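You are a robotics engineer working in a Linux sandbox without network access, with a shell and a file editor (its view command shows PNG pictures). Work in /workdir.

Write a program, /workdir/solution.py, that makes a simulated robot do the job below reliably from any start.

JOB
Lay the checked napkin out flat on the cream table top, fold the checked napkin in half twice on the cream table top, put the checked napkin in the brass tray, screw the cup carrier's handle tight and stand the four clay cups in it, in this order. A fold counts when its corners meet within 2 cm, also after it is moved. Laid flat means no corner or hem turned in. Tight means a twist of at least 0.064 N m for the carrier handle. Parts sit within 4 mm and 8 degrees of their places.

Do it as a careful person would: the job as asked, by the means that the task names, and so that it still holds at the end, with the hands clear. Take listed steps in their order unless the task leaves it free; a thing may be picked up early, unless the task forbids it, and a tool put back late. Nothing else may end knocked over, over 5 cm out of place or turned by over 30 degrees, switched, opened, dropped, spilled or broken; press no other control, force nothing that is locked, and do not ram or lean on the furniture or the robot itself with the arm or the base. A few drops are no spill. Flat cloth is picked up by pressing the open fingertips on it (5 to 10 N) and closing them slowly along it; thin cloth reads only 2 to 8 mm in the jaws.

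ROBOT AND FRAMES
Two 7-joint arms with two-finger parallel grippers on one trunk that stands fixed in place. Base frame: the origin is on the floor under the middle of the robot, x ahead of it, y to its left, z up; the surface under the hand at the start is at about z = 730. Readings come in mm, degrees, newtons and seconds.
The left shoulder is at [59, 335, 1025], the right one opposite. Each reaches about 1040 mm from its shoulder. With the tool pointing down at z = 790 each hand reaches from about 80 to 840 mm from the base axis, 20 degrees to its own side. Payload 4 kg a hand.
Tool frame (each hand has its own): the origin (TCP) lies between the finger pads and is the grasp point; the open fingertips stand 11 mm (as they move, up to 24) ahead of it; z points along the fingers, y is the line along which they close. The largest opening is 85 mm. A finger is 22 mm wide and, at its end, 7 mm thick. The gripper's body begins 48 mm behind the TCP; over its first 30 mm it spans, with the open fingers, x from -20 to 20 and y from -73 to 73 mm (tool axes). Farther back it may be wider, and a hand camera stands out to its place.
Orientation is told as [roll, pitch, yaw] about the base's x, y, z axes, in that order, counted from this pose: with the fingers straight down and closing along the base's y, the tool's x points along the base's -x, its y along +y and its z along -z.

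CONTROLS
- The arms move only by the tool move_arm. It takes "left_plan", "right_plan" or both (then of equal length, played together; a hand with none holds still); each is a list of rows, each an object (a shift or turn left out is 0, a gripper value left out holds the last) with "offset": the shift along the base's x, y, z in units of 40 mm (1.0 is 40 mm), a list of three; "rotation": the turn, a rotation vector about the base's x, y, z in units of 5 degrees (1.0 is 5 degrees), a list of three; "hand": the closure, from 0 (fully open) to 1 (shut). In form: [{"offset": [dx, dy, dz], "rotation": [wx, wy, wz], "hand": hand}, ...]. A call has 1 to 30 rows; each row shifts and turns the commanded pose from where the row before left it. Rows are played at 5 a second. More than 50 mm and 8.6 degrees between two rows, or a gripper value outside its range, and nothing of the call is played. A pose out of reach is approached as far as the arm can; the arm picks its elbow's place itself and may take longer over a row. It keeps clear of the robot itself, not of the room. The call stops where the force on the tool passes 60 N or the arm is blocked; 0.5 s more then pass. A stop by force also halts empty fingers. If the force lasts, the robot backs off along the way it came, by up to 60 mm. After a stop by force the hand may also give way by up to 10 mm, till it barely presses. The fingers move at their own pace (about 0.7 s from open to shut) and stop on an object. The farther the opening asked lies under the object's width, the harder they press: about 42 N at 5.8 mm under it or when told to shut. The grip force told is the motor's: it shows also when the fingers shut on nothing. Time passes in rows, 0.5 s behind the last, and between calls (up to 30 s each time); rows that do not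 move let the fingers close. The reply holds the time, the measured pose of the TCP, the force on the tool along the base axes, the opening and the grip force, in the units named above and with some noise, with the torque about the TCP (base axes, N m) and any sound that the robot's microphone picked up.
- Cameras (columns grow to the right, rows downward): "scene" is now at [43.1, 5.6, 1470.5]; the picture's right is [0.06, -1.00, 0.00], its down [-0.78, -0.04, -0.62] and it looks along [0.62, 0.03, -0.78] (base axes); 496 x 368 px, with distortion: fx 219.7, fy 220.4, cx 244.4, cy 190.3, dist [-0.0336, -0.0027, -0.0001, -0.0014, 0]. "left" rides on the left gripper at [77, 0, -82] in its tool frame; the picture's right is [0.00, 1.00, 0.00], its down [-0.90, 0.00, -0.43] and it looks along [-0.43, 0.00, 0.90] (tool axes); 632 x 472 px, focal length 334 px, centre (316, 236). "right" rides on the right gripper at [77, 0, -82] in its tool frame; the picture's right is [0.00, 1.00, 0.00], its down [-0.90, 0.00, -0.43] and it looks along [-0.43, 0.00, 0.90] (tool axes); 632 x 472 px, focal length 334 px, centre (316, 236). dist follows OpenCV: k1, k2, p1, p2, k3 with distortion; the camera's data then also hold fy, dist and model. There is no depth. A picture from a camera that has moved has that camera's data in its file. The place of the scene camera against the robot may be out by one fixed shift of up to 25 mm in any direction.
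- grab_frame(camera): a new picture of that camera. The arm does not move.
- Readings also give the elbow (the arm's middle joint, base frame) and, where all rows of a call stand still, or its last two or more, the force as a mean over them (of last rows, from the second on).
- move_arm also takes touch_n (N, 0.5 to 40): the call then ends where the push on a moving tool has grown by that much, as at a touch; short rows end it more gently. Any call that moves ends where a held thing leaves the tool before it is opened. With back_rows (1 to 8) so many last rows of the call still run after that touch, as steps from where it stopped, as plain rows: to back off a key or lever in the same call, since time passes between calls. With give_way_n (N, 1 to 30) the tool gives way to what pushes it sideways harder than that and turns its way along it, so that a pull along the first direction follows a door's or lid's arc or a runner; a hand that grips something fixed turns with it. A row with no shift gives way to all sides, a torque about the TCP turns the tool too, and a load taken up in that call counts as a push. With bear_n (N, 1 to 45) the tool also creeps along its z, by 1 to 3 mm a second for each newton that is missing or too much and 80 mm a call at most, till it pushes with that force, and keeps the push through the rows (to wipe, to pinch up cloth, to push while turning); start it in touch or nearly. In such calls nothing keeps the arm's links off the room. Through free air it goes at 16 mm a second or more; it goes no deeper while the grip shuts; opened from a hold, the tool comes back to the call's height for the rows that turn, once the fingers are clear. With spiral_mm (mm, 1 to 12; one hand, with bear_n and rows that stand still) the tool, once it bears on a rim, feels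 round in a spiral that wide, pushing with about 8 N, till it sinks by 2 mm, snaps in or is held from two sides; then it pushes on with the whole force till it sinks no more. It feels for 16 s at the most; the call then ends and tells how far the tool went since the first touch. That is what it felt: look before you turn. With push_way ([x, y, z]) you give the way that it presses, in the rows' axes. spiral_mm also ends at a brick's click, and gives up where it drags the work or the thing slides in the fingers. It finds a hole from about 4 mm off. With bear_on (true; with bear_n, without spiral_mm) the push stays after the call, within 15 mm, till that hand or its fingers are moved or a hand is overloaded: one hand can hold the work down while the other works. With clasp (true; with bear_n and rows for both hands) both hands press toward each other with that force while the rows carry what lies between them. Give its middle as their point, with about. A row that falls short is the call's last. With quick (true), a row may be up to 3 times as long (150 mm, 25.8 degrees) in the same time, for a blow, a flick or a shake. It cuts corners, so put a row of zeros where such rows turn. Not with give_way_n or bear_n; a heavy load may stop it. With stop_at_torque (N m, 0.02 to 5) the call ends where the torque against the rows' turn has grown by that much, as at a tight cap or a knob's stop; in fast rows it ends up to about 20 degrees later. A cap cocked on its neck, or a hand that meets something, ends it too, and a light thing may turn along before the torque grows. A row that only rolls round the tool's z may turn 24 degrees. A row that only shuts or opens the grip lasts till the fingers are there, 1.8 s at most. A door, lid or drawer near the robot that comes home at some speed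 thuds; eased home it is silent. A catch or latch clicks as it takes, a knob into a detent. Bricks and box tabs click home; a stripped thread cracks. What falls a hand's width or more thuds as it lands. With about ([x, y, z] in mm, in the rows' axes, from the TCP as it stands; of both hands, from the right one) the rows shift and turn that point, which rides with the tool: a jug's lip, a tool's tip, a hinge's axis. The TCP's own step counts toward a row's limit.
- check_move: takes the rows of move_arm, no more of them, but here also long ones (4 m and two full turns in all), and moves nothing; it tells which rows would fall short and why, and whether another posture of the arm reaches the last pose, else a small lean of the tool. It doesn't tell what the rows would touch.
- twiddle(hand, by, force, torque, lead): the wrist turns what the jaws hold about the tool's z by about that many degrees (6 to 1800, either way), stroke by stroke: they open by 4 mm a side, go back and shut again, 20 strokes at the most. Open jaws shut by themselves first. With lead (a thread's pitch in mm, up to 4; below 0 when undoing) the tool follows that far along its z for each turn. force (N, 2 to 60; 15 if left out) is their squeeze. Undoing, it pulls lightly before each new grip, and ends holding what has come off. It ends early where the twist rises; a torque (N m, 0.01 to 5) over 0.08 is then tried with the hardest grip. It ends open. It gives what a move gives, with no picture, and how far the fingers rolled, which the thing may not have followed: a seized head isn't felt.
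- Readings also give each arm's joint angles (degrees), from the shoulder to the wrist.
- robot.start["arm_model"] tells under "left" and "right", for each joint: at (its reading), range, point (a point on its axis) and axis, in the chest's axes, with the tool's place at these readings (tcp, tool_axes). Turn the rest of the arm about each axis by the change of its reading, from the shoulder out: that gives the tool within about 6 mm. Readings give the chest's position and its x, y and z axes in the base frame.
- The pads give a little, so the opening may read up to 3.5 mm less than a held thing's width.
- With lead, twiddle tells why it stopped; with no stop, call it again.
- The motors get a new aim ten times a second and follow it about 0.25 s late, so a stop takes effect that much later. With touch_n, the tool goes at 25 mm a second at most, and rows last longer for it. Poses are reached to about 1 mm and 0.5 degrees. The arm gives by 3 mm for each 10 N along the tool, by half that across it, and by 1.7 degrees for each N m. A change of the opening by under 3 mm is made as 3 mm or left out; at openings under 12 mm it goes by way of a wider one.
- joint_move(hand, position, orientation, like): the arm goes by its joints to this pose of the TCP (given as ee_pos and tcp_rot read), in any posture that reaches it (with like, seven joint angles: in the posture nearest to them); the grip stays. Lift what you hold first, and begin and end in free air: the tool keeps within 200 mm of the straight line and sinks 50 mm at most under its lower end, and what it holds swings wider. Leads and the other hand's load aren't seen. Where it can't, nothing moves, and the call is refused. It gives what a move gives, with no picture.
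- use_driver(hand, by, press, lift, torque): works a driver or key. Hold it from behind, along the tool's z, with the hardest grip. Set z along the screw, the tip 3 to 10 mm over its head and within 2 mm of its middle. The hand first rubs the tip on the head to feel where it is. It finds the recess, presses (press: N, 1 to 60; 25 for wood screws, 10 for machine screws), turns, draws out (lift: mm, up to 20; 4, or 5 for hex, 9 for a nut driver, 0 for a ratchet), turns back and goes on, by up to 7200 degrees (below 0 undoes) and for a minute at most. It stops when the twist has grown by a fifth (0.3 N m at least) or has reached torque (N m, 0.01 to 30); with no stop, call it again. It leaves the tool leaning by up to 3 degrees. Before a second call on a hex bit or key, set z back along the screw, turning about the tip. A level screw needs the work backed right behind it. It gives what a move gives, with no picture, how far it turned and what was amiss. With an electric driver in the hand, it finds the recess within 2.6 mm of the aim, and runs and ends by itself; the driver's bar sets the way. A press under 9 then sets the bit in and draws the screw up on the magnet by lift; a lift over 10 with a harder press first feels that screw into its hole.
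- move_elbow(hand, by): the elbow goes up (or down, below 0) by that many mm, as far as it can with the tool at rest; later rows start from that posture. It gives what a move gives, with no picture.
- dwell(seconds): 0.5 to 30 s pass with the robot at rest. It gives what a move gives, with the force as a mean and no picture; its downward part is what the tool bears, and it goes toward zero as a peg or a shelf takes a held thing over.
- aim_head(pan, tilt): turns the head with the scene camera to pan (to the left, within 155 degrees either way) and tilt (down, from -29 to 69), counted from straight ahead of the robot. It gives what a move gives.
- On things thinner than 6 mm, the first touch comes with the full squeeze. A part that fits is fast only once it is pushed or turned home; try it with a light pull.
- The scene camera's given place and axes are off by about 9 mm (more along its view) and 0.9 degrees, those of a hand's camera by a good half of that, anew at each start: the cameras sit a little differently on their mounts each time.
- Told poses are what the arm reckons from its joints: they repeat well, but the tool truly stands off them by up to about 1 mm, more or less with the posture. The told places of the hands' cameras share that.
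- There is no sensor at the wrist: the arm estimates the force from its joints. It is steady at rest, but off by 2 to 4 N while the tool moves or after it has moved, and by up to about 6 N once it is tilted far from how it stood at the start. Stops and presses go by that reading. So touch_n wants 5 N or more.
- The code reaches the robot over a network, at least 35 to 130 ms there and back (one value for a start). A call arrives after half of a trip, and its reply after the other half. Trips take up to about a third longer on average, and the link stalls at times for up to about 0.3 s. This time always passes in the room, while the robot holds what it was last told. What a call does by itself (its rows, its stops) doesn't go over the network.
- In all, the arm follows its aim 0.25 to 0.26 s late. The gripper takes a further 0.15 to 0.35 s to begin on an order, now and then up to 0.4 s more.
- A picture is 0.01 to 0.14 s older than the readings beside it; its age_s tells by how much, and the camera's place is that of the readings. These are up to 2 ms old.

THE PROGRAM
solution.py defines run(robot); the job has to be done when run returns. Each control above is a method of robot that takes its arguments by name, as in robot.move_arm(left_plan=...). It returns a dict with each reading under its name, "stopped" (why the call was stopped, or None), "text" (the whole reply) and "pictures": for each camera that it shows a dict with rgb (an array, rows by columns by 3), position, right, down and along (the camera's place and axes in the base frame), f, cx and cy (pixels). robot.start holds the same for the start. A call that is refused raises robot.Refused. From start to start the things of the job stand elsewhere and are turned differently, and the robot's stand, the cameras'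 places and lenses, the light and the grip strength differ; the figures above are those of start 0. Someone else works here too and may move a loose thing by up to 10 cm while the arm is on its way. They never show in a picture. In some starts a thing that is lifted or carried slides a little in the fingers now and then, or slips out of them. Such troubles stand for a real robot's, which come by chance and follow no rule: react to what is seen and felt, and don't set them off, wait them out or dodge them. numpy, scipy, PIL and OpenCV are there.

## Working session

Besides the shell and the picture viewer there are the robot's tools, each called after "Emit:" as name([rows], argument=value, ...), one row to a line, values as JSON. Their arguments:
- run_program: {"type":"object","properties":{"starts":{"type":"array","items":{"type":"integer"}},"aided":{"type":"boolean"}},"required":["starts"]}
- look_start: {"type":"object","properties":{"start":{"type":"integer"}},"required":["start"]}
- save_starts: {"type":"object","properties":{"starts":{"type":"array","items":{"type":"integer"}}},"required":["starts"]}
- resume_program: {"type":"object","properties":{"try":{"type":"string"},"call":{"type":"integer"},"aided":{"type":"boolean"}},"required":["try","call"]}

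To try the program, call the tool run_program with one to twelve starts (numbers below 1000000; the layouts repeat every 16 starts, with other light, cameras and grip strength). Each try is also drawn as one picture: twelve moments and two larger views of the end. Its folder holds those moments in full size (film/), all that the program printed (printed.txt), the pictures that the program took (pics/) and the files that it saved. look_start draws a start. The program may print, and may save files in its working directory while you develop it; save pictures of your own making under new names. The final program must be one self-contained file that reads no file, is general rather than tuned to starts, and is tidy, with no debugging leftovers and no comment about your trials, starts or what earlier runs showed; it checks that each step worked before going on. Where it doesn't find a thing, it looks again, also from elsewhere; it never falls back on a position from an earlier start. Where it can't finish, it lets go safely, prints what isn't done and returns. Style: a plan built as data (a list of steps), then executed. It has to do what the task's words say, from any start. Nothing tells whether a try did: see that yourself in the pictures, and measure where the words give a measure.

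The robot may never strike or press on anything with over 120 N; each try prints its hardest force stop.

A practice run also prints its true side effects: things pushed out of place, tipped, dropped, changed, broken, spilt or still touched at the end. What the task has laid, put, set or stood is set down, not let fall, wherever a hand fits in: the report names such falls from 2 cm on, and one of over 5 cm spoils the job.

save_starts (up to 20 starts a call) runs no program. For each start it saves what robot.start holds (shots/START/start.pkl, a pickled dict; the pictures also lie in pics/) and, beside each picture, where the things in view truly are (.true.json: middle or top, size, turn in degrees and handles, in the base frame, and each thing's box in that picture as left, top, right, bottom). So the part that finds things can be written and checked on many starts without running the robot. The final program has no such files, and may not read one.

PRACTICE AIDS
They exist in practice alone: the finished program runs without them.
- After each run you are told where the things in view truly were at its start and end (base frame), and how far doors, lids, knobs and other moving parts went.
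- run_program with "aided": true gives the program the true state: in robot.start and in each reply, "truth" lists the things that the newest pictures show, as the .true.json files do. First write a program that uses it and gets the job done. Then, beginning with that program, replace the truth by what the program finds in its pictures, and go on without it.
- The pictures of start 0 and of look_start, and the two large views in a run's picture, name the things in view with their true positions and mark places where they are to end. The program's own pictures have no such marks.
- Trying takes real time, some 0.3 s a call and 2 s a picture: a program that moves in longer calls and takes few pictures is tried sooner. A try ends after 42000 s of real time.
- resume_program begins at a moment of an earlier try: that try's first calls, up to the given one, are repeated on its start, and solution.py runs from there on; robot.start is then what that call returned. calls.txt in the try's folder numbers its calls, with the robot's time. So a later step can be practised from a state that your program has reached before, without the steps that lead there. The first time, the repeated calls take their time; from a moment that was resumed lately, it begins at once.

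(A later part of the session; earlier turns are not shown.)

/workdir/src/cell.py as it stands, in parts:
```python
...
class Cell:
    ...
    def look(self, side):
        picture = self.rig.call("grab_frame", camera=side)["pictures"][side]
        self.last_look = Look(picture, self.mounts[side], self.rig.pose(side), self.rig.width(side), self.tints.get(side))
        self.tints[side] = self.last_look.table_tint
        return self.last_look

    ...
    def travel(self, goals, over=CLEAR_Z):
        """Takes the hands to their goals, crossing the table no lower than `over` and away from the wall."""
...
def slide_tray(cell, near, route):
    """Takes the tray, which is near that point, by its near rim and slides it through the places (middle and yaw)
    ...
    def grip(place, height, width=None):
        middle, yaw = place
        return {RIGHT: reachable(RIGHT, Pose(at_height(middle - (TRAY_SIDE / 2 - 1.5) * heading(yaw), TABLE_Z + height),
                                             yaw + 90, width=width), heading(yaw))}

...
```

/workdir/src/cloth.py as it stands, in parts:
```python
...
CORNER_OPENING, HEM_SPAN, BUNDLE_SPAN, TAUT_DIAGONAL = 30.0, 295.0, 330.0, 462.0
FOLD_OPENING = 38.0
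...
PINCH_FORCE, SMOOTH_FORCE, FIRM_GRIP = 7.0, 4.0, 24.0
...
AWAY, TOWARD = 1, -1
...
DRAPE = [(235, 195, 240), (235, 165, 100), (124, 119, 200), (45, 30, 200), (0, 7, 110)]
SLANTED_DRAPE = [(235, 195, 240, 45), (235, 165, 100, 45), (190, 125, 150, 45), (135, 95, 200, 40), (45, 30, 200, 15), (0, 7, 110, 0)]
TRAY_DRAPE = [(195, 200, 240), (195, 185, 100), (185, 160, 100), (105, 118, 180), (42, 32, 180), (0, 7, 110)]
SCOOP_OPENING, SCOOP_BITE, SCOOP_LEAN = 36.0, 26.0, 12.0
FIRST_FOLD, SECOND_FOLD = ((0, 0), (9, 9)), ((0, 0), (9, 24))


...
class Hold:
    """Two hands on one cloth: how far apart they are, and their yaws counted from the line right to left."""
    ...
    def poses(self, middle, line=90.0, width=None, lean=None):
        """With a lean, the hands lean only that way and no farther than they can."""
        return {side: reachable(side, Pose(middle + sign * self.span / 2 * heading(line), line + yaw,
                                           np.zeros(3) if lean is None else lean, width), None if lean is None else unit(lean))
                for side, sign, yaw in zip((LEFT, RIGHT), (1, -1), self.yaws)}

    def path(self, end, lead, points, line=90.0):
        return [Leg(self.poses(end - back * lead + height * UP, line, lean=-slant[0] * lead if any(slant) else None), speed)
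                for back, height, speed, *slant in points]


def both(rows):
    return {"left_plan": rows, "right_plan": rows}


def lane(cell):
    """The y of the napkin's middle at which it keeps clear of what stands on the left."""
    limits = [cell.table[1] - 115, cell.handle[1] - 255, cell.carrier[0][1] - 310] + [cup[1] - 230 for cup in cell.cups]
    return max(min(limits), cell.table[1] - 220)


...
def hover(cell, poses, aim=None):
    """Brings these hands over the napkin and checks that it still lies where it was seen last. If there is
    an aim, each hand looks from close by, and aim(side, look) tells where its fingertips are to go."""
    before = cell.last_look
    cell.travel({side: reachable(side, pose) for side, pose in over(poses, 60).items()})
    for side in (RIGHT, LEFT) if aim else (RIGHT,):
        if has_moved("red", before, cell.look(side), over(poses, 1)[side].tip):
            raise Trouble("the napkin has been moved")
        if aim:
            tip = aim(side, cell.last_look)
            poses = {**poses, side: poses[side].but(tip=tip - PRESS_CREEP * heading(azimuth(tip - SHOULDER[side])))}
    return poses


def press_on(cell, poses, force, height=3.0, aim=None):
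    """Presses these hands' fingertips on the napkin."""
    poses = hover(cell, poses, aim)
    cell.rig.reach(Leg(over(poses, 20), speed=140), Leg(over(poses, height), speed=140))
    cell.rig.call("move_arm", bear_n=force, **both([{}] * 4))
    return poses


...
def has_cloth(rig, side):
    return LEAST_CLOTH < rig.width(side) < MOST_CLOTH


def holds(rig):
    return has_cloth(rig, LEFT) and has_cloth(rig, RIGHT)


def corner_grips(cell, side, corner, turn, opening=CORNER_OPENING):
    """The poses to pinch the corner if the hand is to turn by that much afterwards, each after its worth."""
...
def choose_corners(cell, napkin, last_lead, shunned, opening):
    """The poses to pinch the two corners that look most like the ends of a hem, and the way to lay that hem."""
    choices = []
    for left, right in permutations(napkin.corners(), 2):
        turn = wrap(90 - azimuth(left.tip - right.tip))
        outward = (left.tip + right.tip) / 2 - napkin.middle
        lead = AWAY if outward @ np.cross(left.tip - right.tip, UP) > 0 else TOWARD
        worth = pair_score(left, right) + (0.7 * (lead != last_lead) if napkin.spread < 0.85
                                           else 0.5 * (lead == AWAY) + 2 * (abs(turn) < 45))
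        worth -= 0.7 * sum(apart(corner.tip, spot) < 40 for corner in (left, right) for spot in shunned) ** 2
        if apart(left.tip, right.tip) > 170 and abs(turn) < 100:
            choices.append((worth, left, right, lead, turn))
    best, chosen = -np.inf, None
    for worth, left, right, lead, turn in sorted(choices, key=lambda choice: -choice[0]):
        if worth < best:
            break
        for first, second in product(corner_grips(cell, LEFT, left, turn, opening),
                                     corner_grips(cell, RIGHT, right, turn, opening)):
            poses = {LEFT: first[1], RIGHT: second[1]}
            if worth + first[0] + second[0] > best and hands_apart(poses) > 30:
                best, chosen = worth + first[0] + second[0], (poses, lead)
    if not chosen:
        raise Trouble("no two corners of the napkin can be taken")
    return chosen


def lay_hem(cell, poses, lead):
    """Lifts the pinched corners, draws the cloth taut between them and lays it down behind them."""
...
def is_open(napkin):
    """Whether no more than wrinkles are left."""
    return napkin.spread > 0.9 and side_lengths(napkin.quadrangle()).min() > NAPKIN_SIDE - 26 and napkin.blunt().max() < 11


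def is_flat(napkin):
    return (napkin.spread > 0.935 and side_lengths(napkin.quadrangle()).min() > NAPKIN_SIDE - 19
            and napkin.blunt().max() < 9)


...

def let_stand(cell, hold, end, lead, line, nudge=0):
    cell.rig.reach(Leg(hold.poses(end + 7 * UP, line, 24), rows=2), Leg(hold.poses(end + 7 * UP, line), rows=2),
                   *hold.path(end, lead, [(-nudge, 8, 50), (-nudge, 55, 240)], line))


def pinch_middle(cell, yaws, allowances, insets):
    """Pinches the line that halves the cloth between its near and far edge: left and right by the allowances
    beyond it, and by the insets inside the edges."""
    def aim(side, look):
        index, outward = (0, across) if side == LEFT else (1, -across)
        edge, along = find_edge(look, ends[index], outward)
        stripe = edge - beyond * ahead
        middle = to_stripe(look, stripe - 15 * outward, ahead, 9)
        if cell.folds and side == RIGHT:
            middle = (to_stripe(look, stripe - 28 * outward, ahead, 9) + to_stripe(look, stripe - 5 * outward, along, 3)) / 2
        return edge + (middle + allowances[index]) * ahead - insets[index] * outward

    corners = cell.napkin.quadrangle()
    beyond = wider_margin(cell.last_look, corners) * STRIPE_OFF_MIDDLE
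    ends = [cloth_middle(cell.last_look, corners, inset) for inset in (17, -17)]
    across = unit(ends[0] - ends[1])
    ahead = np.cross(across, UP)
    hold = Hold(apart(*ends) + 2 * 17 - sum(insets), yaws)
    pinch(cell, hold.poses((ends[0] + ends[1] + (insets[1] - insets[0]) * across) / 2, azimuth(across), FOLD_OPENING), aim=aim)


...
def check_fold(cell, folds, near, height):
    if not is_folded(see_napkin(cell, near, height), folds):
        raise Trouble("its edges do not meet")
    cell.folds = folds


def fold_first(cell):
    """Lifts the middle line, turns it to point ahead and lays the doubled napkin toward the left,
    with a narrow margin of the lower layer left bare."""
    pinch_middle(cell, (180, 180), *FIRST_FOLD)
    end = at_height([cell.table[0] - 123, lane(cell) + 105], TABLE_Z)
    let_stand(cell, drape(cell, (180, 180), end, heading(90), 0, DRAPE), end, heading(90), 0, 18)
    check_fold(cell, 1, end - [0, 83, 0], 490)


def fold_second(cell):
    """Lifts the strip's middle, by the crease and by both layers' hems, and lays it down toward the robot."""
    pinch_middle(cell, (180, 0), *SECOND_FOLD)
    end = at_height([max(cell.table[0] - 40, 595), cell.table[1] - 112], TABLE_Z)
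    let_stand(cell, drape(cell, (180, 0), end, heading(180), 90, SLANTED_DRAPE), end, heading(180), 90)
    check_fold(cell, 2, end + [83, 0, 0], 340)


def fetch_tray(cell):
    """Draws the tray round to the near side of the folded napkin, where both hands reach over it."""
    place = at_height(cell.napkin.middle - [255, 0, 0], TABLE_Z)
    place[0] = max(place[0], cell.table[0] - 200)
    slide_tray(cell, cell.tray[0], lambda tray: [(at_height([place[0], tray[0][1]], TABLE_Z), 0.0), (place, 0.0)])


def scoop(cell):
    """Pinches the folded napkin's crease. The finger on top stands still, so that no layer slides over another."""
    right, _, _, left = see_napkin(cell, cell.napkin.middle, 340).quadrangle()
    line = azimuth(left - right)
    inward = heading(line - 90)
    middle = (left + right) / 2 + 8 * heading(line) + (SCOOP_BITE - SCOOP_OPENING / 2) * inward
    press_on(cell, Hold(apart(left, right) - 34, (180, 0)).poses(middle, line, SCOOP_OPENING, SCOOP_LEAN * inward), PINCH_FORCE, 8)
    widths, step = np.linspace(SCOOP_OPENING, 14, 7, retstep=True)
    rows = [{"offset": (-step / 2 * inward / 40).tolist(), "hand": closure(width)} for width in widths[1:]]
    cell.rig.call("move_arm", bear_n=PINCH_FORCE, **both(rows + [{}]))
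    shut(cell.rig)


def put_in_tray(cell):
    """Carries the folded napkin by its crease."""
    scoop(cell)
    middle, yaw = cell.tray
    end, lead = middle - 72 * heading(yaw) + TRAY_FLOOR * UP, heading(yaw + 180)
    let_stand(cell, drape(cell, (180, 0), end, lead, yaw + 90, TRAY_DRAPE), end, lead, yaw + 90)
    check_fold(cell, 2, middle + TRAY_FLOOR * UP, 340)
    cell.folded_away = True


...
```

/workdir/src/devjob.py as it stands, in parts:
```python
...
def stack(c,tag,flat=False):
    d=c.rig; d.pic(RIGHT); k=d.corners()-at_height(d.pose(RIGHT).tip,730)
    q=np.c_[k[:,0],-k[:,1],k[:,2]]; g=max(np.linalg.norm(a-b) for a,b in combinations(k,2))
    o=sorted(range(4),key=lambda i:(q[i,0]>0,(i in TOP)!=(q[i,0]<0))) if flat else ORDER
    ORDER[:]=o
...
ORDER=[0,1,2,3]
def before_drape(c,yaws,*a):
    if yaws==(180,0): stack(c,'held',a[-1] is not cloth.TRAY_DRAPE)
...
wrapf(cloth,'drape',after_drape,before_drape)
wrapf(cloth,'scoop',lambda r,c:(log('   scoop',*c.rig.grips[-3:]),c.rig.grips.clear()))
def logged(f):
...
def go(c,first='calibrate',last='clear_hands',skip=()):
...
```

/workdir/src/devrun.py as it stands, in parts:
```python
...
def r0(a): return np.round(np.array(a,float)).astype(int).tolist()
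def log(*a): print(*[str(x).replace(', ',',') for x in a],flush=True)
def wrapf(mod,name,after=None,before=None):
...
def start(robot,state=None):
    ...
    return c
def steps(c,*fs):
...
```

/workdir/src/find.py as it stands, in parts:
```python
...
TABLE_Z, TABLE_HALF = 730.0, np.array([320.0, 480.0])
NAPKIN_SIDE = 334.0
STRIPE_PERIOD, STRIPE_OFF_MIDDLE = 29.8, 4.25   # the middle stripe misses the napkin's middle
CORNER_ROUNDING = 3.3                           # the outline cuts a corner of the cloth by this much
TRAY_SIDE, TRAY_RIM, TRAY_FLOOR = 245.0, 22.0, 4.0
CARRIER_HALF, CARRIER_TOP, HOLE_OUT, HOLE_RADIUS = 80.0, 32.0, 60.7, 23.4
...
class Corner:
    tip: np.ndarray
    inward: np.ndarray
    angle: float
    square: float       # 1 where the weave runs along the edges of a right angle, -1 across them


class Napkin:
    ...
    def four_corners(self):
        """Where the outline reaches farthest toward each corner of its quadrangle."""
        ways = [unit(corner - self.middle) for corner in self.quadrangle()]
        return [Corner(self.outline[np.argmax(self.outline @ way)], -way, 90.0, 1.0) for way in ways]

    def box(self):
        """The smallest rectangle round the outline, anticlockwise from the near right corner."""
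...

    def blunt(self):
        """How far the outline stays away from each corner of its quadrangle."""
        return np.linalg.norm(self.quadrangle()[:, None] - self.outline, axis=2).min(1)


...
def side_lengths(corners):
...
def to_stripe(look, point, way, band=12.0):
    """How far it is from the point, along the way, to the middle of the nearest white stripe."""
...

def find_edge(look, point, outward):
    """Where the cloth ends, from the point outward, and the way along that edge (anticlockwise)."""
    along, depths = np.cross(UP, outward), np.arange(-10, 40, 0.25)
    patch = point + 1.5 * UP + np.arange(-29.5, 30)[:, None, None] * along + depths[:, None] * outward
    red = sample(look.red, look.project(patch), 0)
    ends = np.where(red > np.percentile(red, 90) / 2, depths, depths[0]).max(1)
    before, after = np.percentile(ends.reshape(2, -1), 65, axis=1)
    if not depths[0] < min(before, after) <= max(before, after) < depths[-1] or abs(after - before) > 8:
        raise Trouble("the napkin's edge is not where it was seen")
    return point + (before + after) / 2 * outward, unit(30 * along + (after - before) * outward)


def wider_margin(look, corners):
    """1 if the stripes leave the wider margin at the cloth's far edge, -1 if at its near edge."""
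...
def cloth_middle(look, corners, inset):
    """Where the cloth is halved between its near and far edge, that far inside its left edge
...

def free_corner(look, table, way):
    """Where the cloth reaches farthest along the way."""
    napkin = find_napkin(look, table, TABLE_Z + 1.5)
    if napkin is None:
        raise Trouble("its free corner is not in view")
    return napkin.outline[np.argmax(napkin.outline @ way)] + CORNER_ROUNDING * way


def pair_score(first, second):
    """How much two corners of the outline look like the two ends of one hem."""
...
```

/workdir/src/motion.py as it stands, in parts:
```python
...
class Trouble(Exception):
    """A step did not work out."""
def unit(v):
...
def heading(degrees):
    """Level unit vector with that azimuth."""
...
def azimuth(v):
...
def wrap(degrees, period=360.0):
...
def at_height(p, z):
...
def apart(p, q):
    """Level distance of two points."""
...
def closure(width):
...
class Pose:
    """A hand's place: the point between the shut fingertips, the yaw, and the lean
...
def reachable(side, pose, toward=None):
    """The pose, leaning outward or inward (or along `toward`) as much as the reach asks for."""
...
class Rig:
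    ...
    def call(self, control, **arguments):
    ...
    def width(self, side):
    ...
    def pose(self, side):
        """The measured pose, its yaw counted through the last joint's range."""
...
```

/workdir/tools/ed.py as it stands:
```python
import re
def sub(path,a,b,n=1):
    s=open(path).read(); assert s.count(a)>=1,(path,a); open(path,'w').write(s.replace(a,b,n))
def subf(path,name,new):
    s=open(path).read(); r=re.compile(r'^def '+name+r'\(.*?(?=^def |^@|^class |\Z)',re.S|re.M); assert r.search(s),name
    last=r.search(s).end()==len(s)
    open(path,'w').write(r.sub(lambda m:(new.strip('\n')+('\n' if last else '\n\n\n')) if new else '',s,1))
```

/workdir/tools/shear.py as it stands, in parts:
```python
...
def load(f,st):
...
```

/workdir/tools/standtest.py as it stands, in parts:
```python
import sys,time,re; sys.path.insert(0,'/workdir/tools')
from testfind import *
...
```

```bash
cd /workdir && cp src/cloth.py src/cloth_085.txt
cat > /tmp/r.py <<'E'
import sys; sys.path.insert(0,'/workdir/src')
from cloth import *
for Tx,Ty in ((570,10),(570,110),(650,60),(720,10),(720,110)):
    T=np.array([Tx,Ty,730.]); out=[]
    for ex in (425,440,460):
        h=Hold(135,(180,0)); ps=h.poses(np.array([ex,Ty-112,735.]),90,36,12*heading(0))
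        out.append((ex,[round(p.lean[0]) for p in ps.values()]))
    far=min(Tx+290,900); ex=max(430,Tx-280); run=far-ex
    pts=[(run,195,240,45),(run,168,100,45),(run-125,125,200,45),(run-215,45,200,30),(0,7,160,12)]
    L=Hold(135,(180,0)).path(np.array([ex,Ty-112,730.]),heading(180),pts)
    tx=min(785,Tx+192)
    pts=[(180,200,240,45),(180,165,100,45),(95,122,180,45),(38,35,180,30),(0,7,110,12)]
    L2=Hold(135,(180,0)).path(np.array([tx-72,Ty-137,734.]),heading(180),pts)
    print(Tx,Ty,out,'\n   ',[[round(p.lean[0]) for p in l.goals.values()] for l in L],[[round(p.lean[0]) for p in l.goals.values()] for l in L2])
E
python3 /tmp/r.py; cat src/dev2.py; python3 - <<'E'
import glob,json
import numpy as np
for s in range(16):
    f=glob.glob(f'/workdir/shots/{s}/pics/*scene.true.json')
    t=json.load(open(f[0])); t=t if isinstance(t,list) else t.get('things',t)
    T=[x for x in t if 'table' in x['name']]
    T=np.array(T[0].get('centre',T[0].get('top'))) if T else np.zeros(3)
    print(s,T[:2].round(),[(x['name'][-4:],(np.array(x['centre'])-T)[:2].round().astype(int).tolist()) for x in t if x['name'] in('carrier handle','cup carrier','brass tray')],'cupmin',min([x['centre'][1]-T[1] for x in t if 'tea' in x['name']],default=None))
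E
```

```text
570 10 [(425, [12, 8]), (440, [12, 9]), (460, [12, 10])] 
    [[45, 45], [45, 45], [45, 36], [30, 26], [12, 9]] [[45, 45], [45, 45], [45, 38], [30, 28], [12, 12]]
570 110 [(425, [12, 12]), (440, [12, 12]), (460, [12, 12])] 
    [[45, 45], [45, 45], [39, 39], [30, 28], [12, 12]] [[45, 45], [45, 45], [44, 40], [30, 30], [12, 12]]
650 60 [(425, [12, 10]), (440, [12, 12]), (460, [12, 12])] 
    [[45, 45], [45, 45], [45, 39], [30, 28], [12, 10]] [[45, 45], [45, 45], [45, 40], [30, 30], [12, 12]]
720 10 [(425, [12, 8]), (440, [12, 9]), (460, [12, 10])] 
    [[48, 45], [46, 45], [45, 38], [30, 27], [12, 9]] [[50, 45], [48, 45], [45, 39], [30, 30], [12, 12]]
720 110 [(425, [12, 12]), (440, [12, 12]), (460, [12, 12])] 
    [[45, 45], [45, 45], [42, 42], [30, 30], [12, 12]] [[45, 45], [45, 45], [45, 42], [30, 30], [12, 12]]
"""Development rig: logs calls, saves pictures with truth."""
import json, os, time, pickle
import numpy as np
from motion import *
def startno(): return int(os.getcwd().split('start')[-1].split('_')[0])
class DevRig(Rig):
    def __init__(s,robot):
        super().__init__(robot); s.n=0; s.maxelbow=0; s.tw=[]; s.grips=[]; s.truth={}; s.t0=time.time(); s.take(robot.start)
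        if 'left_ee_pos' not in s.reading: s.call('dwell',seconds=0.5)
    def take(s,r):
        by={}
        for t in r.get('truth') or []: by.setdefault(t['name'],[]).append(t)
        s.truth.update(by)
    def call(s,control,**k):
        r=super().call(control,**k); s.n+=1; s.take(r)
        if s.n>4: s.maxelbow=max(s.maxelbow,s.reading['left_elbow'][1])
        if control=='move_arm' and any(p[-1].get('hand')==1.0 and len(p)<3 for q,p in k.items() if q.endswith('_plan')): s.grips.append(f"{r['time_s']%100:.1f}:"+'/'.join(f"{r[a+'_width']},{r[a+'_grasp_force']:.0f},{r[a+'_wrist_force'][2]:.0f}" for a in(LEFT,RIGHT)))
        if control=='twiddle': s.tw.append(round(r['fingers rolled']))
        if r.get('stopped') and 'as was asked' not in r['stopped'] and 'torque asked' not in r['stopped']: print('  stopped:',r['stopped'][:150])
        for cam,p in r.get('pictures',{}).items():
            os.makedirs('shots',exist_ok=True)
            pickle.dump({'pic':p,'cam':cam,'truth':r.get('truth'),'reading':{k:v for k,v in s.reading.items() if k not in('pictures','text','truth','arm_model')}},open(f'shots/{s.n:03d}_{cam}.pkl','wb'))
        return r
    def move(s,*legs,**k):
        st=super().move(*legs,**k)
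        off=max(np.linalg.norm(s.pose(a).tip-g.tip) for a,g in legs[-1].goals.items())
        if st and 'left the tool' in st: print('  SLIP at',[np.round(s.pose(a).tip).tolist() for a in legs[-1].goals],s.n)
        elif off>10 and not k: print('  SHORT by',round(off),[l[:300] for l in s.reading['text'].split('\n') if not l.startswith(('left_','right_','chest','head','time_s','truth'))][:3],[np.round(s.pose(a).tip).tolist() for a in(LEFT,RIGHT)],s.reading['left_joint angles'])
        return st
    def pic(s,cam): return s.call('grab_frame',camera=cam)['pictures'][cam]
    def thing(s,name): return s.truth[name][0]
    def corners(s): return np.array(s.thing('checked napkin')['own_corners'])
    def show(s,tag,arms=(LEFT,RIGHT),nap=True):
        o=f"[{s.n}] t={s.reading['time_s']} rt={time.time()-s.t0:.0f} {tag}:"
        for a in arms:
            p=s.pose(a); r=s.reading
            o+=f" {a[0].upper()}{np.round(p.tip).astype(int).tolist()} y{p.yaw:.0f} l{np.linalg.norm(p.lean):.0f} w{r[a+'_width']} F{np.round(r[a+'_wrist_force']).astype(int).tolist()} j3={r[a+'_joint angles'][2]:.0f} ey={r[a+'_elbow'][1]:.0f}"
        if nap: o+=f" nap{s.corners().astype(int).tolist()} {s.thing('checked napkin')['lies_open']}"
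        print(o.replace(', ',','))Traceback (most recent call last):
  File "<stdin>", line 8, in <module>
KeyError: 'centre'
```

```bash
cd /workdir && cat > /tmp/e.py <<'E'
import sys; sys.path.insert(0,'/workdir/tools')
from ed import *
P='/workdir/src/cloth.py'; F='/workdir/src/find.py'
sub(P,'''SLANTED_DRAPE = [(235, 195, 240, 45), (235, 165, 100, 45), (190, 125, 150, 45), (135, 95, 200, 40), (45, 30, 200, 15), (0, 7, 110, 0)]
TRAY_DRAPE = [(195, 200, 240), (195, 185, 100), (185, 160, 100), (105, 118, 180), (42, 32, 180), (0, 7, 110)]
SCOOP_OPENING, SCOOP_BITE, SCOOP_LEAN = 36.0, 26.0, 12.0
''','''SHORT_DRAPE = [(180, 200, 240, 45), (180, 168, 100, 45), (95, 122, 180, 45), (38, 35, 180, 30), (0, 7, 110, 12)]
SCOOP_OPENING, SCOOP_BITE, SCOOP_LEAN = 36.0, 26.0, 12.0
PEEL_OPENING, MOST_NOTCH = 20.0, 9.5
''')
subf(P,'both','''
def each(sides, rows):
    return {f"{side}_plan": rows for side in sides}
''')
sub(P,'''    for side in (RIGHT, LEFT) if aim else (RIGHT,):''','''    for side in [side for side in (RIGHT, LEFT) if side in poses][:2 if aim else 1]:''')
sub(P,'bear_n=force, **both([{}] * 4))','bear_n=force, **each(poses, [{}] * 4))')
subf(P,'pinch','''
def pinch(cell, poses, force=PINCH_FORCE, aim=None):
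    poses = press_on(cell, poses, force, aim=aim)
    shut(cell.rig, poses)
    return poses
''')
subf(P,'shut','''
def shut(rig, sides):
    """Shuts these hands on the cloth. Jaws that stopped before it gave way hold it weakly, so they ease off and shut again."""
    rig.call("move_arm", **each(sides, [{"hand": 1.0}]))
    for _ in range(2):
        weak = [side for side in sides if has_cloth(rig, side) and rig.reading[f"{side}_grasp_force"] < FIRM_GRIP]
        if weak:
            rig.call("move_arm", **{f"{side}_plan": [{"hand": closure(rig.width(side) + 3.5)}, {"hand": 1.0}] for side in weak})
    if not all(has_cloth(rig, side) for side in sides):
        raise Trouble("the jaws have not caught the napkin")
''')
sub(P,'''        worth = pair_score(left, right) + (0.7 * (lead != last_lead) if napkin.spread < 0.85
                                           else 0.5 * (lead == AWAY) + 2 * (abs(turn) < 45))
''','''        whole_hem = apart(left.tip, right.tip) > NAPKIN_SIDE - 22
        worth = pair_score(left, right) + (0.7 * (lead != last_lead) if napkin.spread < 0.8
                                           else 0.5 * (lead == AWAY) + whole_hem * (1 + 2 * (abs(turn) < 45)))
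''')
subf(P,'smooth','''
def next_stroke(cell):
    """The two places of the open napkin that most need stroking apart, and how far each; None if there are none."""
    corners, quadrangle = cell.napkin.four_corners(), cell.napkin.quadrangle()
    diagonals = [apart(corners[index].tip, corners[index + 2].tip) for index in (0, 1)]
    for right, left in (quadrangle[[1, 2]], quadrangle[[0, 3]]):
        along = unit(left - right)
        inside = unit(cell.napkin.middle - (left + right) / 2)
        short = wrinkled_by(cell.last_look, (left + right) / 2 + 20 * inside, along)
        if short > 2.5 and is_flat(cell.napkin):
            return {LEFT: Corner(left + 27 * inside, -along), RIGHT: Corner(right + 27 * inside, along)}, 3 + short / 2
    if is_flat(cell.napkin) and np.ptp(diagonals) < 4:
        return None
    return (dict(zip((RIGHT, LEFT), corners[np.argmin(diagonals)::2])),
            3 + 0.42 * (max(*diagonals, TAUT_DIAGONAL) - min(diagonals)))


def smooth(cell):
    """Strokes the open napkin outward, along a wrinkled hem or its shorter diagonal, till it is flat and square."""
    rig = cell.rig
    for _ in range(5):
        ends, stroke = (is_open(cell.napkin) and next_stroke(cell)) or ({}, 0)
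        grips = {side: corner_grips(cell, side, corner, 0) for side, corner in ends.items()}
        if not ends or not all(grips.values()):
            return
        press_on(cell, {side: max(grips[side], key=lambda grip: grip[0])[1].shifted(12 * ends[side].inward)
                        for side in ends}, SMOOTH_FORCE)
        rig.call("move_arm", bear_n=SMOOTH_FORCE, **{
            f"{side}_plan": [{"offset": (-stroke * corner.inward / 40).tolist()}, {}] for side, corner in ends.items()})
        rig.reach(Leg({side: rig.pose(side).shifted(50 * UP) for side in ends}))
        see_napkin(cell)


def unfold(cell):
    """Opens the twice folded napkin like a book: the left hand turns the top corner over, the right hand
    takes the corner below it, and they lay out the hem between them."""
    rig, corner = cell.rig, cell.napkin.quadrangle()[1]
    spot = corner + [-20, 22, 0]
    top = pinch(cell, {LEFT: reachable(LEFT, Pose(spot, 270, width=PEEL_OPENING))}, SMOOTH_FORCE)[LEFT].but(width=None)
    rig.reach(Leg({LEFT: reachable(LEFT, top.shifted([0, 60, 110]))}, speed=150),
              Leg({LEFT: reachable(LEFT, top.shifted([0, 200, 130]))}, speed=150))
    cell.travel({RIGHT: reachable(RIGHT, Pose(spot + 60 * UP, 90, width=PEEL_OPENING))})
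    cell.look(RIGHT)
    pinch(cell, {RIGHT: reachable(RIGHT, Pose(spot, 90, width=PEEL_OPENING))}, SMOOTH_FORCE)
    lay_hem(cell, {side: rig.pose(side) for side in (LEFT, RIGHT)}, AWAY)
''')
subf(P,'drape','''
def drape(cell, yaws, end, lead, line, points, nudge=0):
    """Lifts the held line of the cloth till both sides hang, stands it at the end with them trailing, and lets go."""
    rig = cell.rig
    left, right = rig.pose(LEFT).tip, rig.pose(RIGHT).tip
    hold = Hold(apart(left, right) - 1, yaws)
    rig.reach(Leg(hold.poses(at_height((left + right) / 2, TABLE_Z + 190), azimuth(left - right)), speed=200))
    if not holds(rig):
        raise Trouble("the napkin has slipped out of a hand")
    path = hold.path(end, lead, points, line)
    rig.reach(*path)
    let_stand(cell, path[-1].goals, nudge * lead)
''')
subf(P,'let_stand','''
def let_stand(cell, poses, nudge):
    def shifted(by):
        return {side: pose.shifted(by).but(width=24) for side, pose in poses.items()}

    cell.rig.reach(Leg(shifted(0), rows=2), Leg(shifted(0), rows=2), Leg(shifted(nudge + UP), speed=50), Leg(shifted(nudge + 48 * UP)))


def long_drape(run):
    """A path on which hanging layers meet the table at a flat angle. The hands lean, so that the layers bend little."""
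    return [(run, 195, 240, 45), (run, 168, 100, 45), (run - 125, 125, 200, 45), (run - 215, 45, 200, 30), (0, 7, 160, 12)]


def packet_place(cell):
    """Where the crease of the twice folded napkin is laid on the table."""
    return at_height([max(cell.table[0] - 280, 435), max(lane(cell) + 3, cell.table[1] - 130)], TABLE_Z)
''')
subf(P,'pinch_middle','''
def pinch_middle(cell, yaws, insets):
    """Pinches the line that halves the cloth between its near and far edge, by the insets inside its left
    and right edge. The overview tells how that line lies to the stripes, and a close look where they are."""
    def aim(side, look):
        index, outward = (0, across) if side == LEFT else (1, -across)
        edge = find_edge(look, ends[index], outward)
        middle = to_stripe(look, edge - 15 * outward - beyond[index] * ahead, ahead, 9)
        return edge + middle * ahead - insets[index] * outward

    corners = cell.napkin.quadrangle()
    beyond = [wider_margin(cell.last_look, corners) * STRIPE_OFF_MIDDLE] * 2
    ends = [cloth_middle(cell.last_look, corners, inset) for inset in (17, -17)]
    across = unit(ends[0] - ends[1])
    ahead = np.cross(across, UP)
    if cell.folds:
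        between_layers = np.clip((corners[:2].mean(0) - ends[1]) @ ahead, -5, 5)
        beyond[1], ends[1] = beyond[1] + between_layers, ends[1] + between_layers * ahead
    hold = Hold(apart(*ends) + 2 * 17 - sum(insets), yaws)
    pinch(cell, hold.poses((ends[0] + ends[1] + (insets[1] - insets[0]) * across) / 2, azimuth(across), FOLD_OPENING), aim=aim)
''')
sub(P,'FIRST_FOLD, SECOND_FOLD = ((0, 0), (9, 9)), ((0, 0), (9, 24))\n','')
subf(P,'fold_first','''
def fold_first(cell):
    """Lifts the middle line, turns it to point ahead and lays the doubled napkin toward the left."""
    pinch_middle(cell, (180, 180), (9, 9))
    end = at_height([cell.table[0] - 123, lane(cell) + 105], TABLE_Z)
    drape(cell, (180, 180), end, heading(90), 0, DRAPE, 18)
    check_fold(cell, 1, end - [0, 83, 0], 490)
''')
subf(P,'fold_second','''
def fold_second(cell):
    """Lifts the strip's middle, by the crease and by both layers, and lays it down toward the robot."""
    pinch_middle(cell, (180, 0), (9, 24))
    end = packet_place(cell)
    drape(cell, (180, 0), end, heading(180), 90, long_drape(min(cell.table[0] + 290, 900) - end[0]))
    check_fold(cell, 2, end + [83, 0, 0], 340)
''')
subf(P,'fetch_tray','''
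def fetch_tray(cell):
    """Draws the tray up behind the folded napkin, where both hands reach over it."""
    place = at_height([min(cell.table[0] + 192, 785), cell.table[1] - 145], TABLE_Z)
    slide_tray(cell, cell.tray[0], lambda tray: [(place, 0.0)])
''')
sub(P,'''**both(rows + [{}]))
    shut(cell.rig)''','''**each(poses, rows + [{}]))
    shut(cell.rig, poses)''')
sub(P,'''    press_on(cell, Hold(apart(left, right) - 34, (180, 0)).poses(middle, line, SCOOP_OPENING, SCOOP_LEAN * inward), PINCH_FORCE, 8)
''','''    poses = Hold(apart(left, right) - 34, (180, 0)).poses(middle, line, SCOOP_OPENING, SCOOP_LEAN * inward)
    press_on(cell, poses, PINCH_FORCE, 8)
''')
sub(P,'''    end, lead = middle - 72 * heading(yaw) + TRAY_FLOOR * UP, heading(yaw + 180)
    let_stand(cell, drape(cell, (180, 0), end, lead, yaw + 90, TRAY_DRAPE), end, lead, yaw + 90)
''','''    end = middle - 72 * heading(yaw) + 8 * heading(yaw + 90) + TRAY_FLOOR * UP
    drape(cell, (180, 0), end, heading(yaw + 180), yaw + 90, SHORT_DRAPE)
''')
subf(F,'free_corner','')
sub(F,'CORNER_ROUNDING = 3.3                           # the outline cuts a corner of the cloth by this much\n','')
sub(F,'''    angle: float
    square: float       #''','''    angle: float = 90.0
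    square: float = 1.0     #''')
sub(F,'-way, 90.0, 1.0)','-way)')
sub(F,'''    """Where the cloth ends, from the point outward, and the way along that edge (anticlockwise)."""''','''    """Where the cloth ends, from the point outward."""''')
sub(F,'''outward, unit(30 * along + (after - before) * outward)''','outward')
sub(F,'''def find_edge(''','''def wrinkled_by(look, middle, way):
    """How much wrinkles shorten the eight stripes round that point, along the way."""
    before, after = (to_stripe(look, middle + count * STRIPE_PERIOD * way, way) for count in (-4, 4))
    return wrap(before - after, STRIPE_PERIOD)


def find_edge(''')
sub(F,'''    def blunt(self):''','''    def notch(self):
        """How far layers that lie askew leave the box's far right corner empty."""
        near_right, far_right, far_left, _ = self.box()
        ways = np.array([unit(far_right - near_right), unit(far_right - far_left)])
        reach = self.outline[np.linalg.norm(self.outline - far_right, axis=1) < 60] @ ways.T
        return reach.max(0).sum() - reach.sum(1).max()

    def blunt(self):''')
E
python3 /tmp/e.py && grep -n "both(" src/*.py; python3 - <<'E'
import sys; sys.path.insert(0,'/workdir/tools')
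from ed import *
D='/workdir/src/devjob.py'
s=open(D).read()
a=s.index('def before_drape'); b=s.index("wrapf(cloth,'scoop'")
s=s[:a]+'''def before_drape(c,yaws,end,lead,line,points,*a):
    if yaws==(180,0): stack(c,'held',points is not cloth.SHORT_DRAPE)
def before_stand(c,poses,nudge):
    if not nudge.any(): stack(c,'laid')
wrapf(cloth,'drape',None,before_drape)
wrapf(cloth,'let_stand',None,before_stand)
wrapf(cloth,'next_stroke',lambda r,c:log('   stroke',r and (round(r[1],1),[round(azimuth(k.inward)) for k in r[0].values()]),WR[-2:]) or WR.clear())
WR=[]
wrapf(cloth,'wrinkled_by',lambda r,*a:WR.append(round(r,1)))
'''+s[b:]
s=s.replace("""    if t:
        k=np""","""    if n.spread<.35: o+=f" notch {n.notch():.1f} box{r0(side_lengths(n.box())[:2])}"
    if t:
        k=np""")
open(D,'w').write(s)
E
cat > solution.py <<'E'
import sys; sys.path.insert(0,'/workdir/src')
from devjob import *
def run(robot):
    c=start(robot,'047_start1/states/040.pkl')
    see_napkin=cloth.see_napkin
    see_napkin(c); steps(c,cloth.smooth,cloth.fold_first,cloth.fold_second,cloth.fetch_tray,cloth.put_in_tray)
E
python3 -c "
import sys; sys.path.insert(0,'src'); import devjob"
```

```text
src/exp.py:10:def both(d,centre,span,yaws,width=None,lean=(0,0,0)):
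src/exp8.py:16:    d.call('move_arm',bear_n=7,**both([{'offset':(step*inward/40).tolist(),'hand':closure(w)} for w in ws]+[{}])); stack(c,'gathered',heading(0)); d.pic(LEFT)
```

Emit:
resume_program(try="047_start1", call=40, aided=true)

```text
start 1: the program ran to its end; ended at 251 s after 82 calls; force stops 0; side effects: none; picture: runs/086_start1/film.png
truly, at the start (base frame, mm): checked napkin middle [676.0, -50.0, 746.0], its own corners [[720.0, 58.0, 738.0], [650.0, -24.0, 730.0], [648.0, -169.0, 757.0], [760.0, -65.0, 732.0]], 19% lying open; cream table top top [670.0, 10.0, 730.0], turned -90.0 degrees; tea tray top [555.0, -289.0, 734.0], turned -81.0 degrees; cup carrier middle [465.0, 384.0, 753.0], turned 96.0 degrees; clay tea cup middle [615.0, 265.0, 762.0], turned -154.0 degrees; clay tea cup middle [611.0, 405.0, 762.0], turned 141.0 degrees; clay tea cup middle [710.0, 442.0, 762.0], turned -91.0 degrees; clay tea cup middle [715.0, 275.0, 762.0], turned -89.0 degrees; carrier handle middle [674.0, 161.0, 793.0], turned -57.0 degrees; brass tray middle [555.0, -289.0, 741.0], turned -81.0 degrees
truly, at the end (base frame, mm): checked napkin middle [783.0, -110.0, 742.0], its own corners [[859.0, -212.0, 735.0], [860.0, -73.0, 734.0], [851.0, -69.0, 735.0], [841.0, -207.0, 735.0]], 27% lying open; cream table top top [670.0, 10.0, 730.0], turned -90.0 degrees; tea tray top [784.0, -135.0, 734.0], turned -90.0 degrees; cup carrier middle [465.0, 384.0, 753.0], turned 96.0 degrees; clay tea cup middle [615.0, 265.0, 762.0], turned -154.0 degrees; clay tea cup middle [611.0, 405.0, 762.0], turned 141.0 degrees; clay tea cup middle [710.0, 442.0, 762.0], turned -91.0 degrees; clay tea cup middle [715.0, 275.0, 762.0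], turned -89.0 degrees; carrier handle middle [674.0, 161.0, 793.0], turned -57.0 degrees; brass tray middle [784.0, -135.0, 741.0], turned -90.0 degrees; carrier leaflet middle [863.0, 215.0, 863.0], turned -88.0 degrees
truly, parts that move: microwave turntable turns from 0 (shut) to 90 (open) degrees: 0 at the start, 0 to 0 on the way, 0 at the end; microwave door turns from 0 (shut) to 100 (open) degrees: 0 at the start, 0 to 0 on the way, 0 at the end
[2] nap 0.94 s[324,328,321,318] b[1,6,3,1] tips 464/445 | 0.95 diag 473/455 [[33,60,6],[-298,41,2],[-292,-283,2],[33,-271,3]]
   stroke (4.9,[-89,91]) [3.8]
[10] nap 0.94 s[322,332,322,318] b[1,5,4,1] tips 463/448 | 0.95 diag 475/457 [[34,62,2],[-298,41,2],[-292,-283,2],[33,-274,3]]
   stroke (6.7,[-89,91]) [1.1,7.3]
[18] nap 0.95 s[325,329,324,323] b[1,5,3,1] tips 465/450 | 0.97 diag 475/460 [[33,61,2],[-298,46,3],[-292,-286,4],[32,-274,3]]
   stroke (4.3,[-89,91]) [2.0,2.7]
[26] nap 0.95 s[327,328,324,324] b[0,5,2,1] tips 466/451 | 0.97 diag 475/460 [[33,61,2],[-298,47,3],[-292,-286,5],[32,-274,3]]
   stroke (9.1,[136,-44]) [2.0,2.1]
[34] nap 0.97 s[330,331,326,327] b[0,4,1,1] tips 463/462 | 0.98 diag 472/472 [[35,57,1],[-300,50,3],[-292,-284,4],[38,-279,3]]
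   stroke None [0.9,0.9]
[34] t=151 rt=400 done smooth
   aim l[-1.7,3.2] at[0.9,-0.5,2.1] r[-1.8,0.1] at[1.8,0.5,1.8] [-0.1,-0.2]
   pinch l[-132,40] y271 l0  r[-127,-271] y271 l0  63.1:1.9,10,8/2.4,7,9 64.8:1.9,34,0/1.9,34,0
[46] nap 0.48 s[334,159,330,166] b[6,1,1,1] | top-bot far[1,0][1,-2,3] near[2,3][2,-3,4] len 337/336
[46] t=177 rt=825 done fold_first
   aim l[-0.3,-4.3] at[0.9,-2.0,2.2] r[-2.0,-1.4] at[1.6,1.4,2.4] [-0.2,0.9]
   pinch l[-125,-9] y270 l0  r[-125,-138] y90 l0  89.9:2.4,34,9/3.2,9,8 91.7:2.4,34,9/2.4,34,-0
   [54] held w2.4/2.4  A[-145,13,8] B[-149,10,4] C[152,20,2] D[153,22,5]
   [57] laid w2.4/2.4 gap 17 A[139,16,1] B[143,15,2] C[147,23,5] D[151,25,9]
[60] nap 0.25 s[169,171,169,163] b[1,1,5,3] notch 3.5 box[172,173] | GAP 17 [[-6,-4,1],[-1,-4,2],[2,3,5],[6,5,9]]
[60] t=207 rt=1643 done fold_second
[66] t=219 rt=1693 done fetch_tray
[68] nap 0.25 s[168,171,169,163] b[1,0,6,3] notch 2.7 box[172,173] | GAP 17 [[-6,-4,1],[-1,-4,2],[2,3,5],[6,5,9]]
   scoop 33.4:2.4,34,4/6.7,19,6 36.1:2.4,34,4/6.1,25,1
   [76] held w2.4/6.1 gap 13 A[138,19,1] B[142,18,2] C[144,24,7] D[145,25,10]
   [79] laid w2.4/5.6 gap 142 A[127,17,5] B[138,-121,5] C[146,-117,5] D[146,21,5]
[82] nap 0.27 s[158,204,193,162] b[6,1,33,2] notch 4.1 box[200,193] | top-bot far[1,0][-1,-139,1] near[2,3][-10,-138,0] len 10/19
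TROUBLE in put_in_tray its edges do not meet
```

```bash
cd /workdir; ls runs/086_start1/shots | tail -12; cat tools/shots.py | head -30; python3 tools/shots.py 2 700 086_start1:68,76,79,82
```

```text
048_right.pkl
049_left.pkl
054_right.pkl
057_right.pkl
060_right.pkl
062_right.pkl
064_right.pkl
068_right.pkl
070_right.pkl
076_right.pkl
079_right.pkl
082_right.pkl
import sys,glob,pickle,cv2,numpy as np
# usage: shots.py cols width [crop=x0,y0,x1,y1] run:n,n ...
cols,w=int(sys.argv[1]),int(sys.argv[2]); ims=[]; crop=None
for a in sys.argv[3:]:
    if a.startswith('crop='): crop=[int(v) for v in a[5:].split(',')]; continue
    run,_,ns=a.partition(':'); run=glob.glob(f'/workdir/runs/{run}*')[0]
    for f in ([glob.glob(f'{run}/shots/{int(n):03d}_*')[0] for n in ns.split(',')] if ns else sorted(glob.glob(run+'/shots/*'))):
        im=pickle.load(open(f,'rb'))['pic']['rgb'][...,::-1]
        if crop: im=im[crop[1]:crop[3],crop[0]:crop[2]]
        h=int(w*im.shape[0]/im.shape[1]) if not ims else ims[0].shape[0]
        im=cv2.resize((255*(im/255)**.8).astype('u1'),(w,h),interpolation=cv2.INTER_CUBIC if w>im.shape[1] else cv2.INTER_AREA)
        cv2.putText(im,run.split('/')[-1][:3]+' '+f.split('/')[-1][:-4],(4,14),0,.45,(0,255,255),1); ims.append(im)
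while len(ims)%cols: ims.append(ims[0]*0)
cv2.imwrite('/workdir/viz/a.png',np.vstack([np.hstack(ims[i:i+cols]) for i in range(0,len(ims),cols)]))
```

View /workdir/viz/a.png

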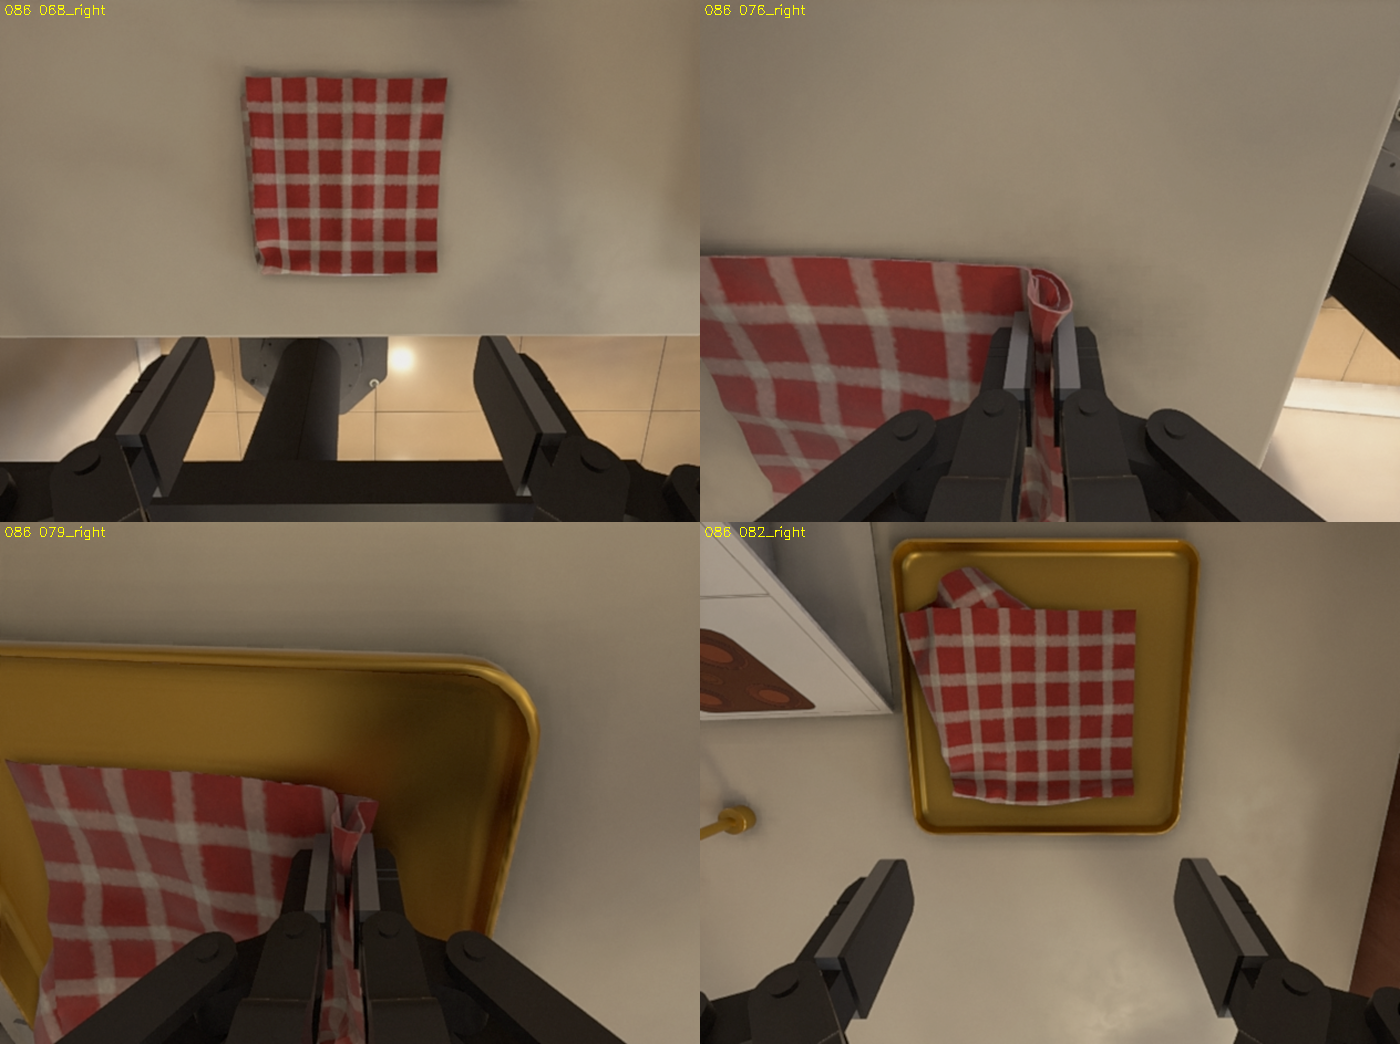

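```bash
cd /workdir && for r in 084_start1 085_start402 085_start406 085_start408; do echo == $r; grep -E "scoop|held|laid w|GAP|pinch l.*y(9|8)[0-9] " runs/$r/printed.txt | cut -c1-220 | tail -9; done; ls -d runs/084*; cat runs/086_start1/calls.txt | sed -n 66,82p | cut -c1-200
```

```text
== 084_start1
  [36] rt884 laid45 w2.4/2.4 GAP 17 3:[139,14,0] 2:[148,27,1] 1:[148,27,7] 0:[147,15,7] j3 10/13
  [38] rt919 released w24.3/24.3 GAP 17 3:[137,14,0] 2:[146,27,1] 1:[146,27,7] 0:[147,15,7] j3 10/13
[41] nap 0.25 s[166,171,168,170] b[4,1,1,3] | GAP 17 [[3,-7,7,0],[2,2,-6,1],[1,2,-6,7],[0,3,6,7]]
[43] nap 0.25 s[165,171,169,169] b[3,1,0,4] | GAP 17 [[3,-7,7,0],[2,2,-6,1],[1,2,-6,7],[0,3,6,7]]
  [48] rt963 pressed w36.0/36.5 GAP 17 3:[146,12,0] 2:[155,25,1] 1:[155,25,7] 0:[156,13,7] j3 12/13
  [50] rt982 gathered w14.1/14.1 GAP 17 3:[140,14,0] 2:[148,27,1] 1:[149,27,7] 0:[149,15,7] j3 12/13
  [54] rt1127 shut w2.4/2.9 GAP 18 3:[134,18,0] 2:[142,32,1] 1:[142,32,7] 0:[143,19,7] j3 12/13
  [58] rt1219 carried0 w2.4/2.9 GAP 18 3:[130,23,0] 2:[137,36,2] 1:[141,34,7] 0:[142,20,8] j3 10/14
[61] nap 0.26 s[166,173,168,171] b[4,3,1,2] | GAP 18 [[3,-8,5,0],[2,0,-8,2],[1,3,-6,7],[0,4,8,8]]
== 085_start402
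[81] nap 0.25 s[169,176,162,163] b[3,1,12,7] | GAP 41 [[-29,-2,1],[9,-8,2],[8,2,1],[11,8,6]]
[91] nap 0.24 s[169,174,154,164] b[6,1,11,1] | GAP 41 [[-29,-2,1],[9,-8,2],[8,2,1],[11,8,6]]
[95] nap 0.25 s[168,175,163,163] b[2,1,12,7] | GAP 41 [[-29,-2,1],[9,-8,2],[8,2,1],[11,8,6]]
[105] nap 0.24 s[168,174,153,164] b[6,2,10,1] | GAP 41 [[-29,-2,1],[9,-8,2],[8,2,1],[11,8,6]]
[109] nap 0.25 s[169,176,162,162] b[3,1,12,6] | GAP 41 [[-29,-2,1],[9,-8,2],[8,2,1],[11,8,6]]
   scoop 40.3:5.1,5,4/2.7,30,4 42.5:2.3,30,0/2.7,30,4
   [117] held w2.3/2.7 gap 40 A[113,4,1] B[150,-4,2] C[150,4,1] D[152,10,5]
   [120] laid w2.3/2.7 gap 45 A[108,10,4] B[151,5,6] C[151,11,6] D[152,20,8]
[123] nap 0.25 s[167,175,166,165] b[1,1,12,10] | GAP 44 [[-32,-2,5],[11,-6,6],[11,0,6],[11,8,9]]
== 085_start406
   pinch l[-124,-5] y270 l0  r[-124,-136] y90 l0  93.5:2.9,9,9/3.2,15,8 95.5:2.5,32,-0/2.9,32,1
   [90] held w2.5/2.9  A[-149,20,4] B[-150,16,1] C[151,13,8] D[152,21,12]
   [93] laid w2.5/2.5 gap 17 A[141,24,1] B[143,24,5] C[152,13,8] D[151,26,9]
[96] nap 0.25 s[168,165,167,165] b[1,1,1,7] | GAP 17 [[-6,2,1],[-4,2,5],[5,-9,8],[5,4,10]]
[104] nap 0.25 s[168,166,167,165] b[1,1,1,7] | GAP 17 [[-6,2,1],[-4,2,5],[5,-9,8],[5,4,10]]
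   scoop 42.8:6.5,8,5/2.9,32,4 44.5:2.5,32,3/2.9,32,4
   [112] held w2.5/2.9 gap 18 A[141,26,1] B[144,26,5] C[151,13,8] D[149,24,11]
   [115] laid w2.5/2.5 gap 14 A[146,18,5] B[148,19,8] C[151,8,13] D[152,18,16]
[118] nap 0.25 s[167,167,164,166] b[1,0,1,7] | GAP 14 [[-3,2,5],[-1,2,8],[2,-8,13],[3,2,17]]
== 085_start408
   pinch l[-122,-7] y271 l0  r[-120,-136] y91 l0  89.0:2.3,41,8/2.9,15,6 90.8:2.3,41,9/2.3,41,1
   [91] held w2.3/2.3  A[-150,21,3] B[-157,18,2] C[151,19,4] D[148,22,5]
   [94] laid w2.3/2.3 gap 21 A[140,19,2] B[159,11,2] C[150,25,6] D[146,27,6]
[97] nap 0.25 s[172,170,166,167] b[0,10,3,7] | GAP 21 [[-9,-1,2],[10,-9,3],[1,4,6],[-3,7,5]]
[105] nap 0.25 s[172,170,166,166] b[0,9,3,7] | GAP 21 [[-9,-1,2],[10,-9,3],[1,4,6],[-3,7,5]]
   scoop 38.2:2.3,41,5/4.0,11,6 40.7:2.3,41,5/2.3,40,4
   [113] held w2.3/2.3 gap 23 A[136,18,1] B[155,9,3] C[144,22,6] D[139,25,5]
   [116] laid w2.3/2.3 gap 30 A[139,16,6] B[158,6,5] C[142,26,9] D[139,29,9]
[119] nap 0.26 s[179,175,164,164] b[0,18,4,6] | GAP 31 [[-6,-2,6],[14,-14,5],[-2,6,9],[-6,10,9]]
runs/084_start1
66 138.4 s grab_frame
67 142.5 s move_arm
68 142.6 s grab_frame
69 144.5 s move_arm
70 145.8 s move_arm
71 146.8 s move_arm
72 147.7 s move_arm
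73 150.7 s move_arm
74 150.7 s grab_frame
75 154.9 s move_arm
76 155.0 s grab_frame
77 155.0 s grab_frame
78 156.2 s move_arm
79 157.6 s move_arm
80 163.1 s move_arm
81 164.8 s move_arm
82 166.5 s move_arm
```

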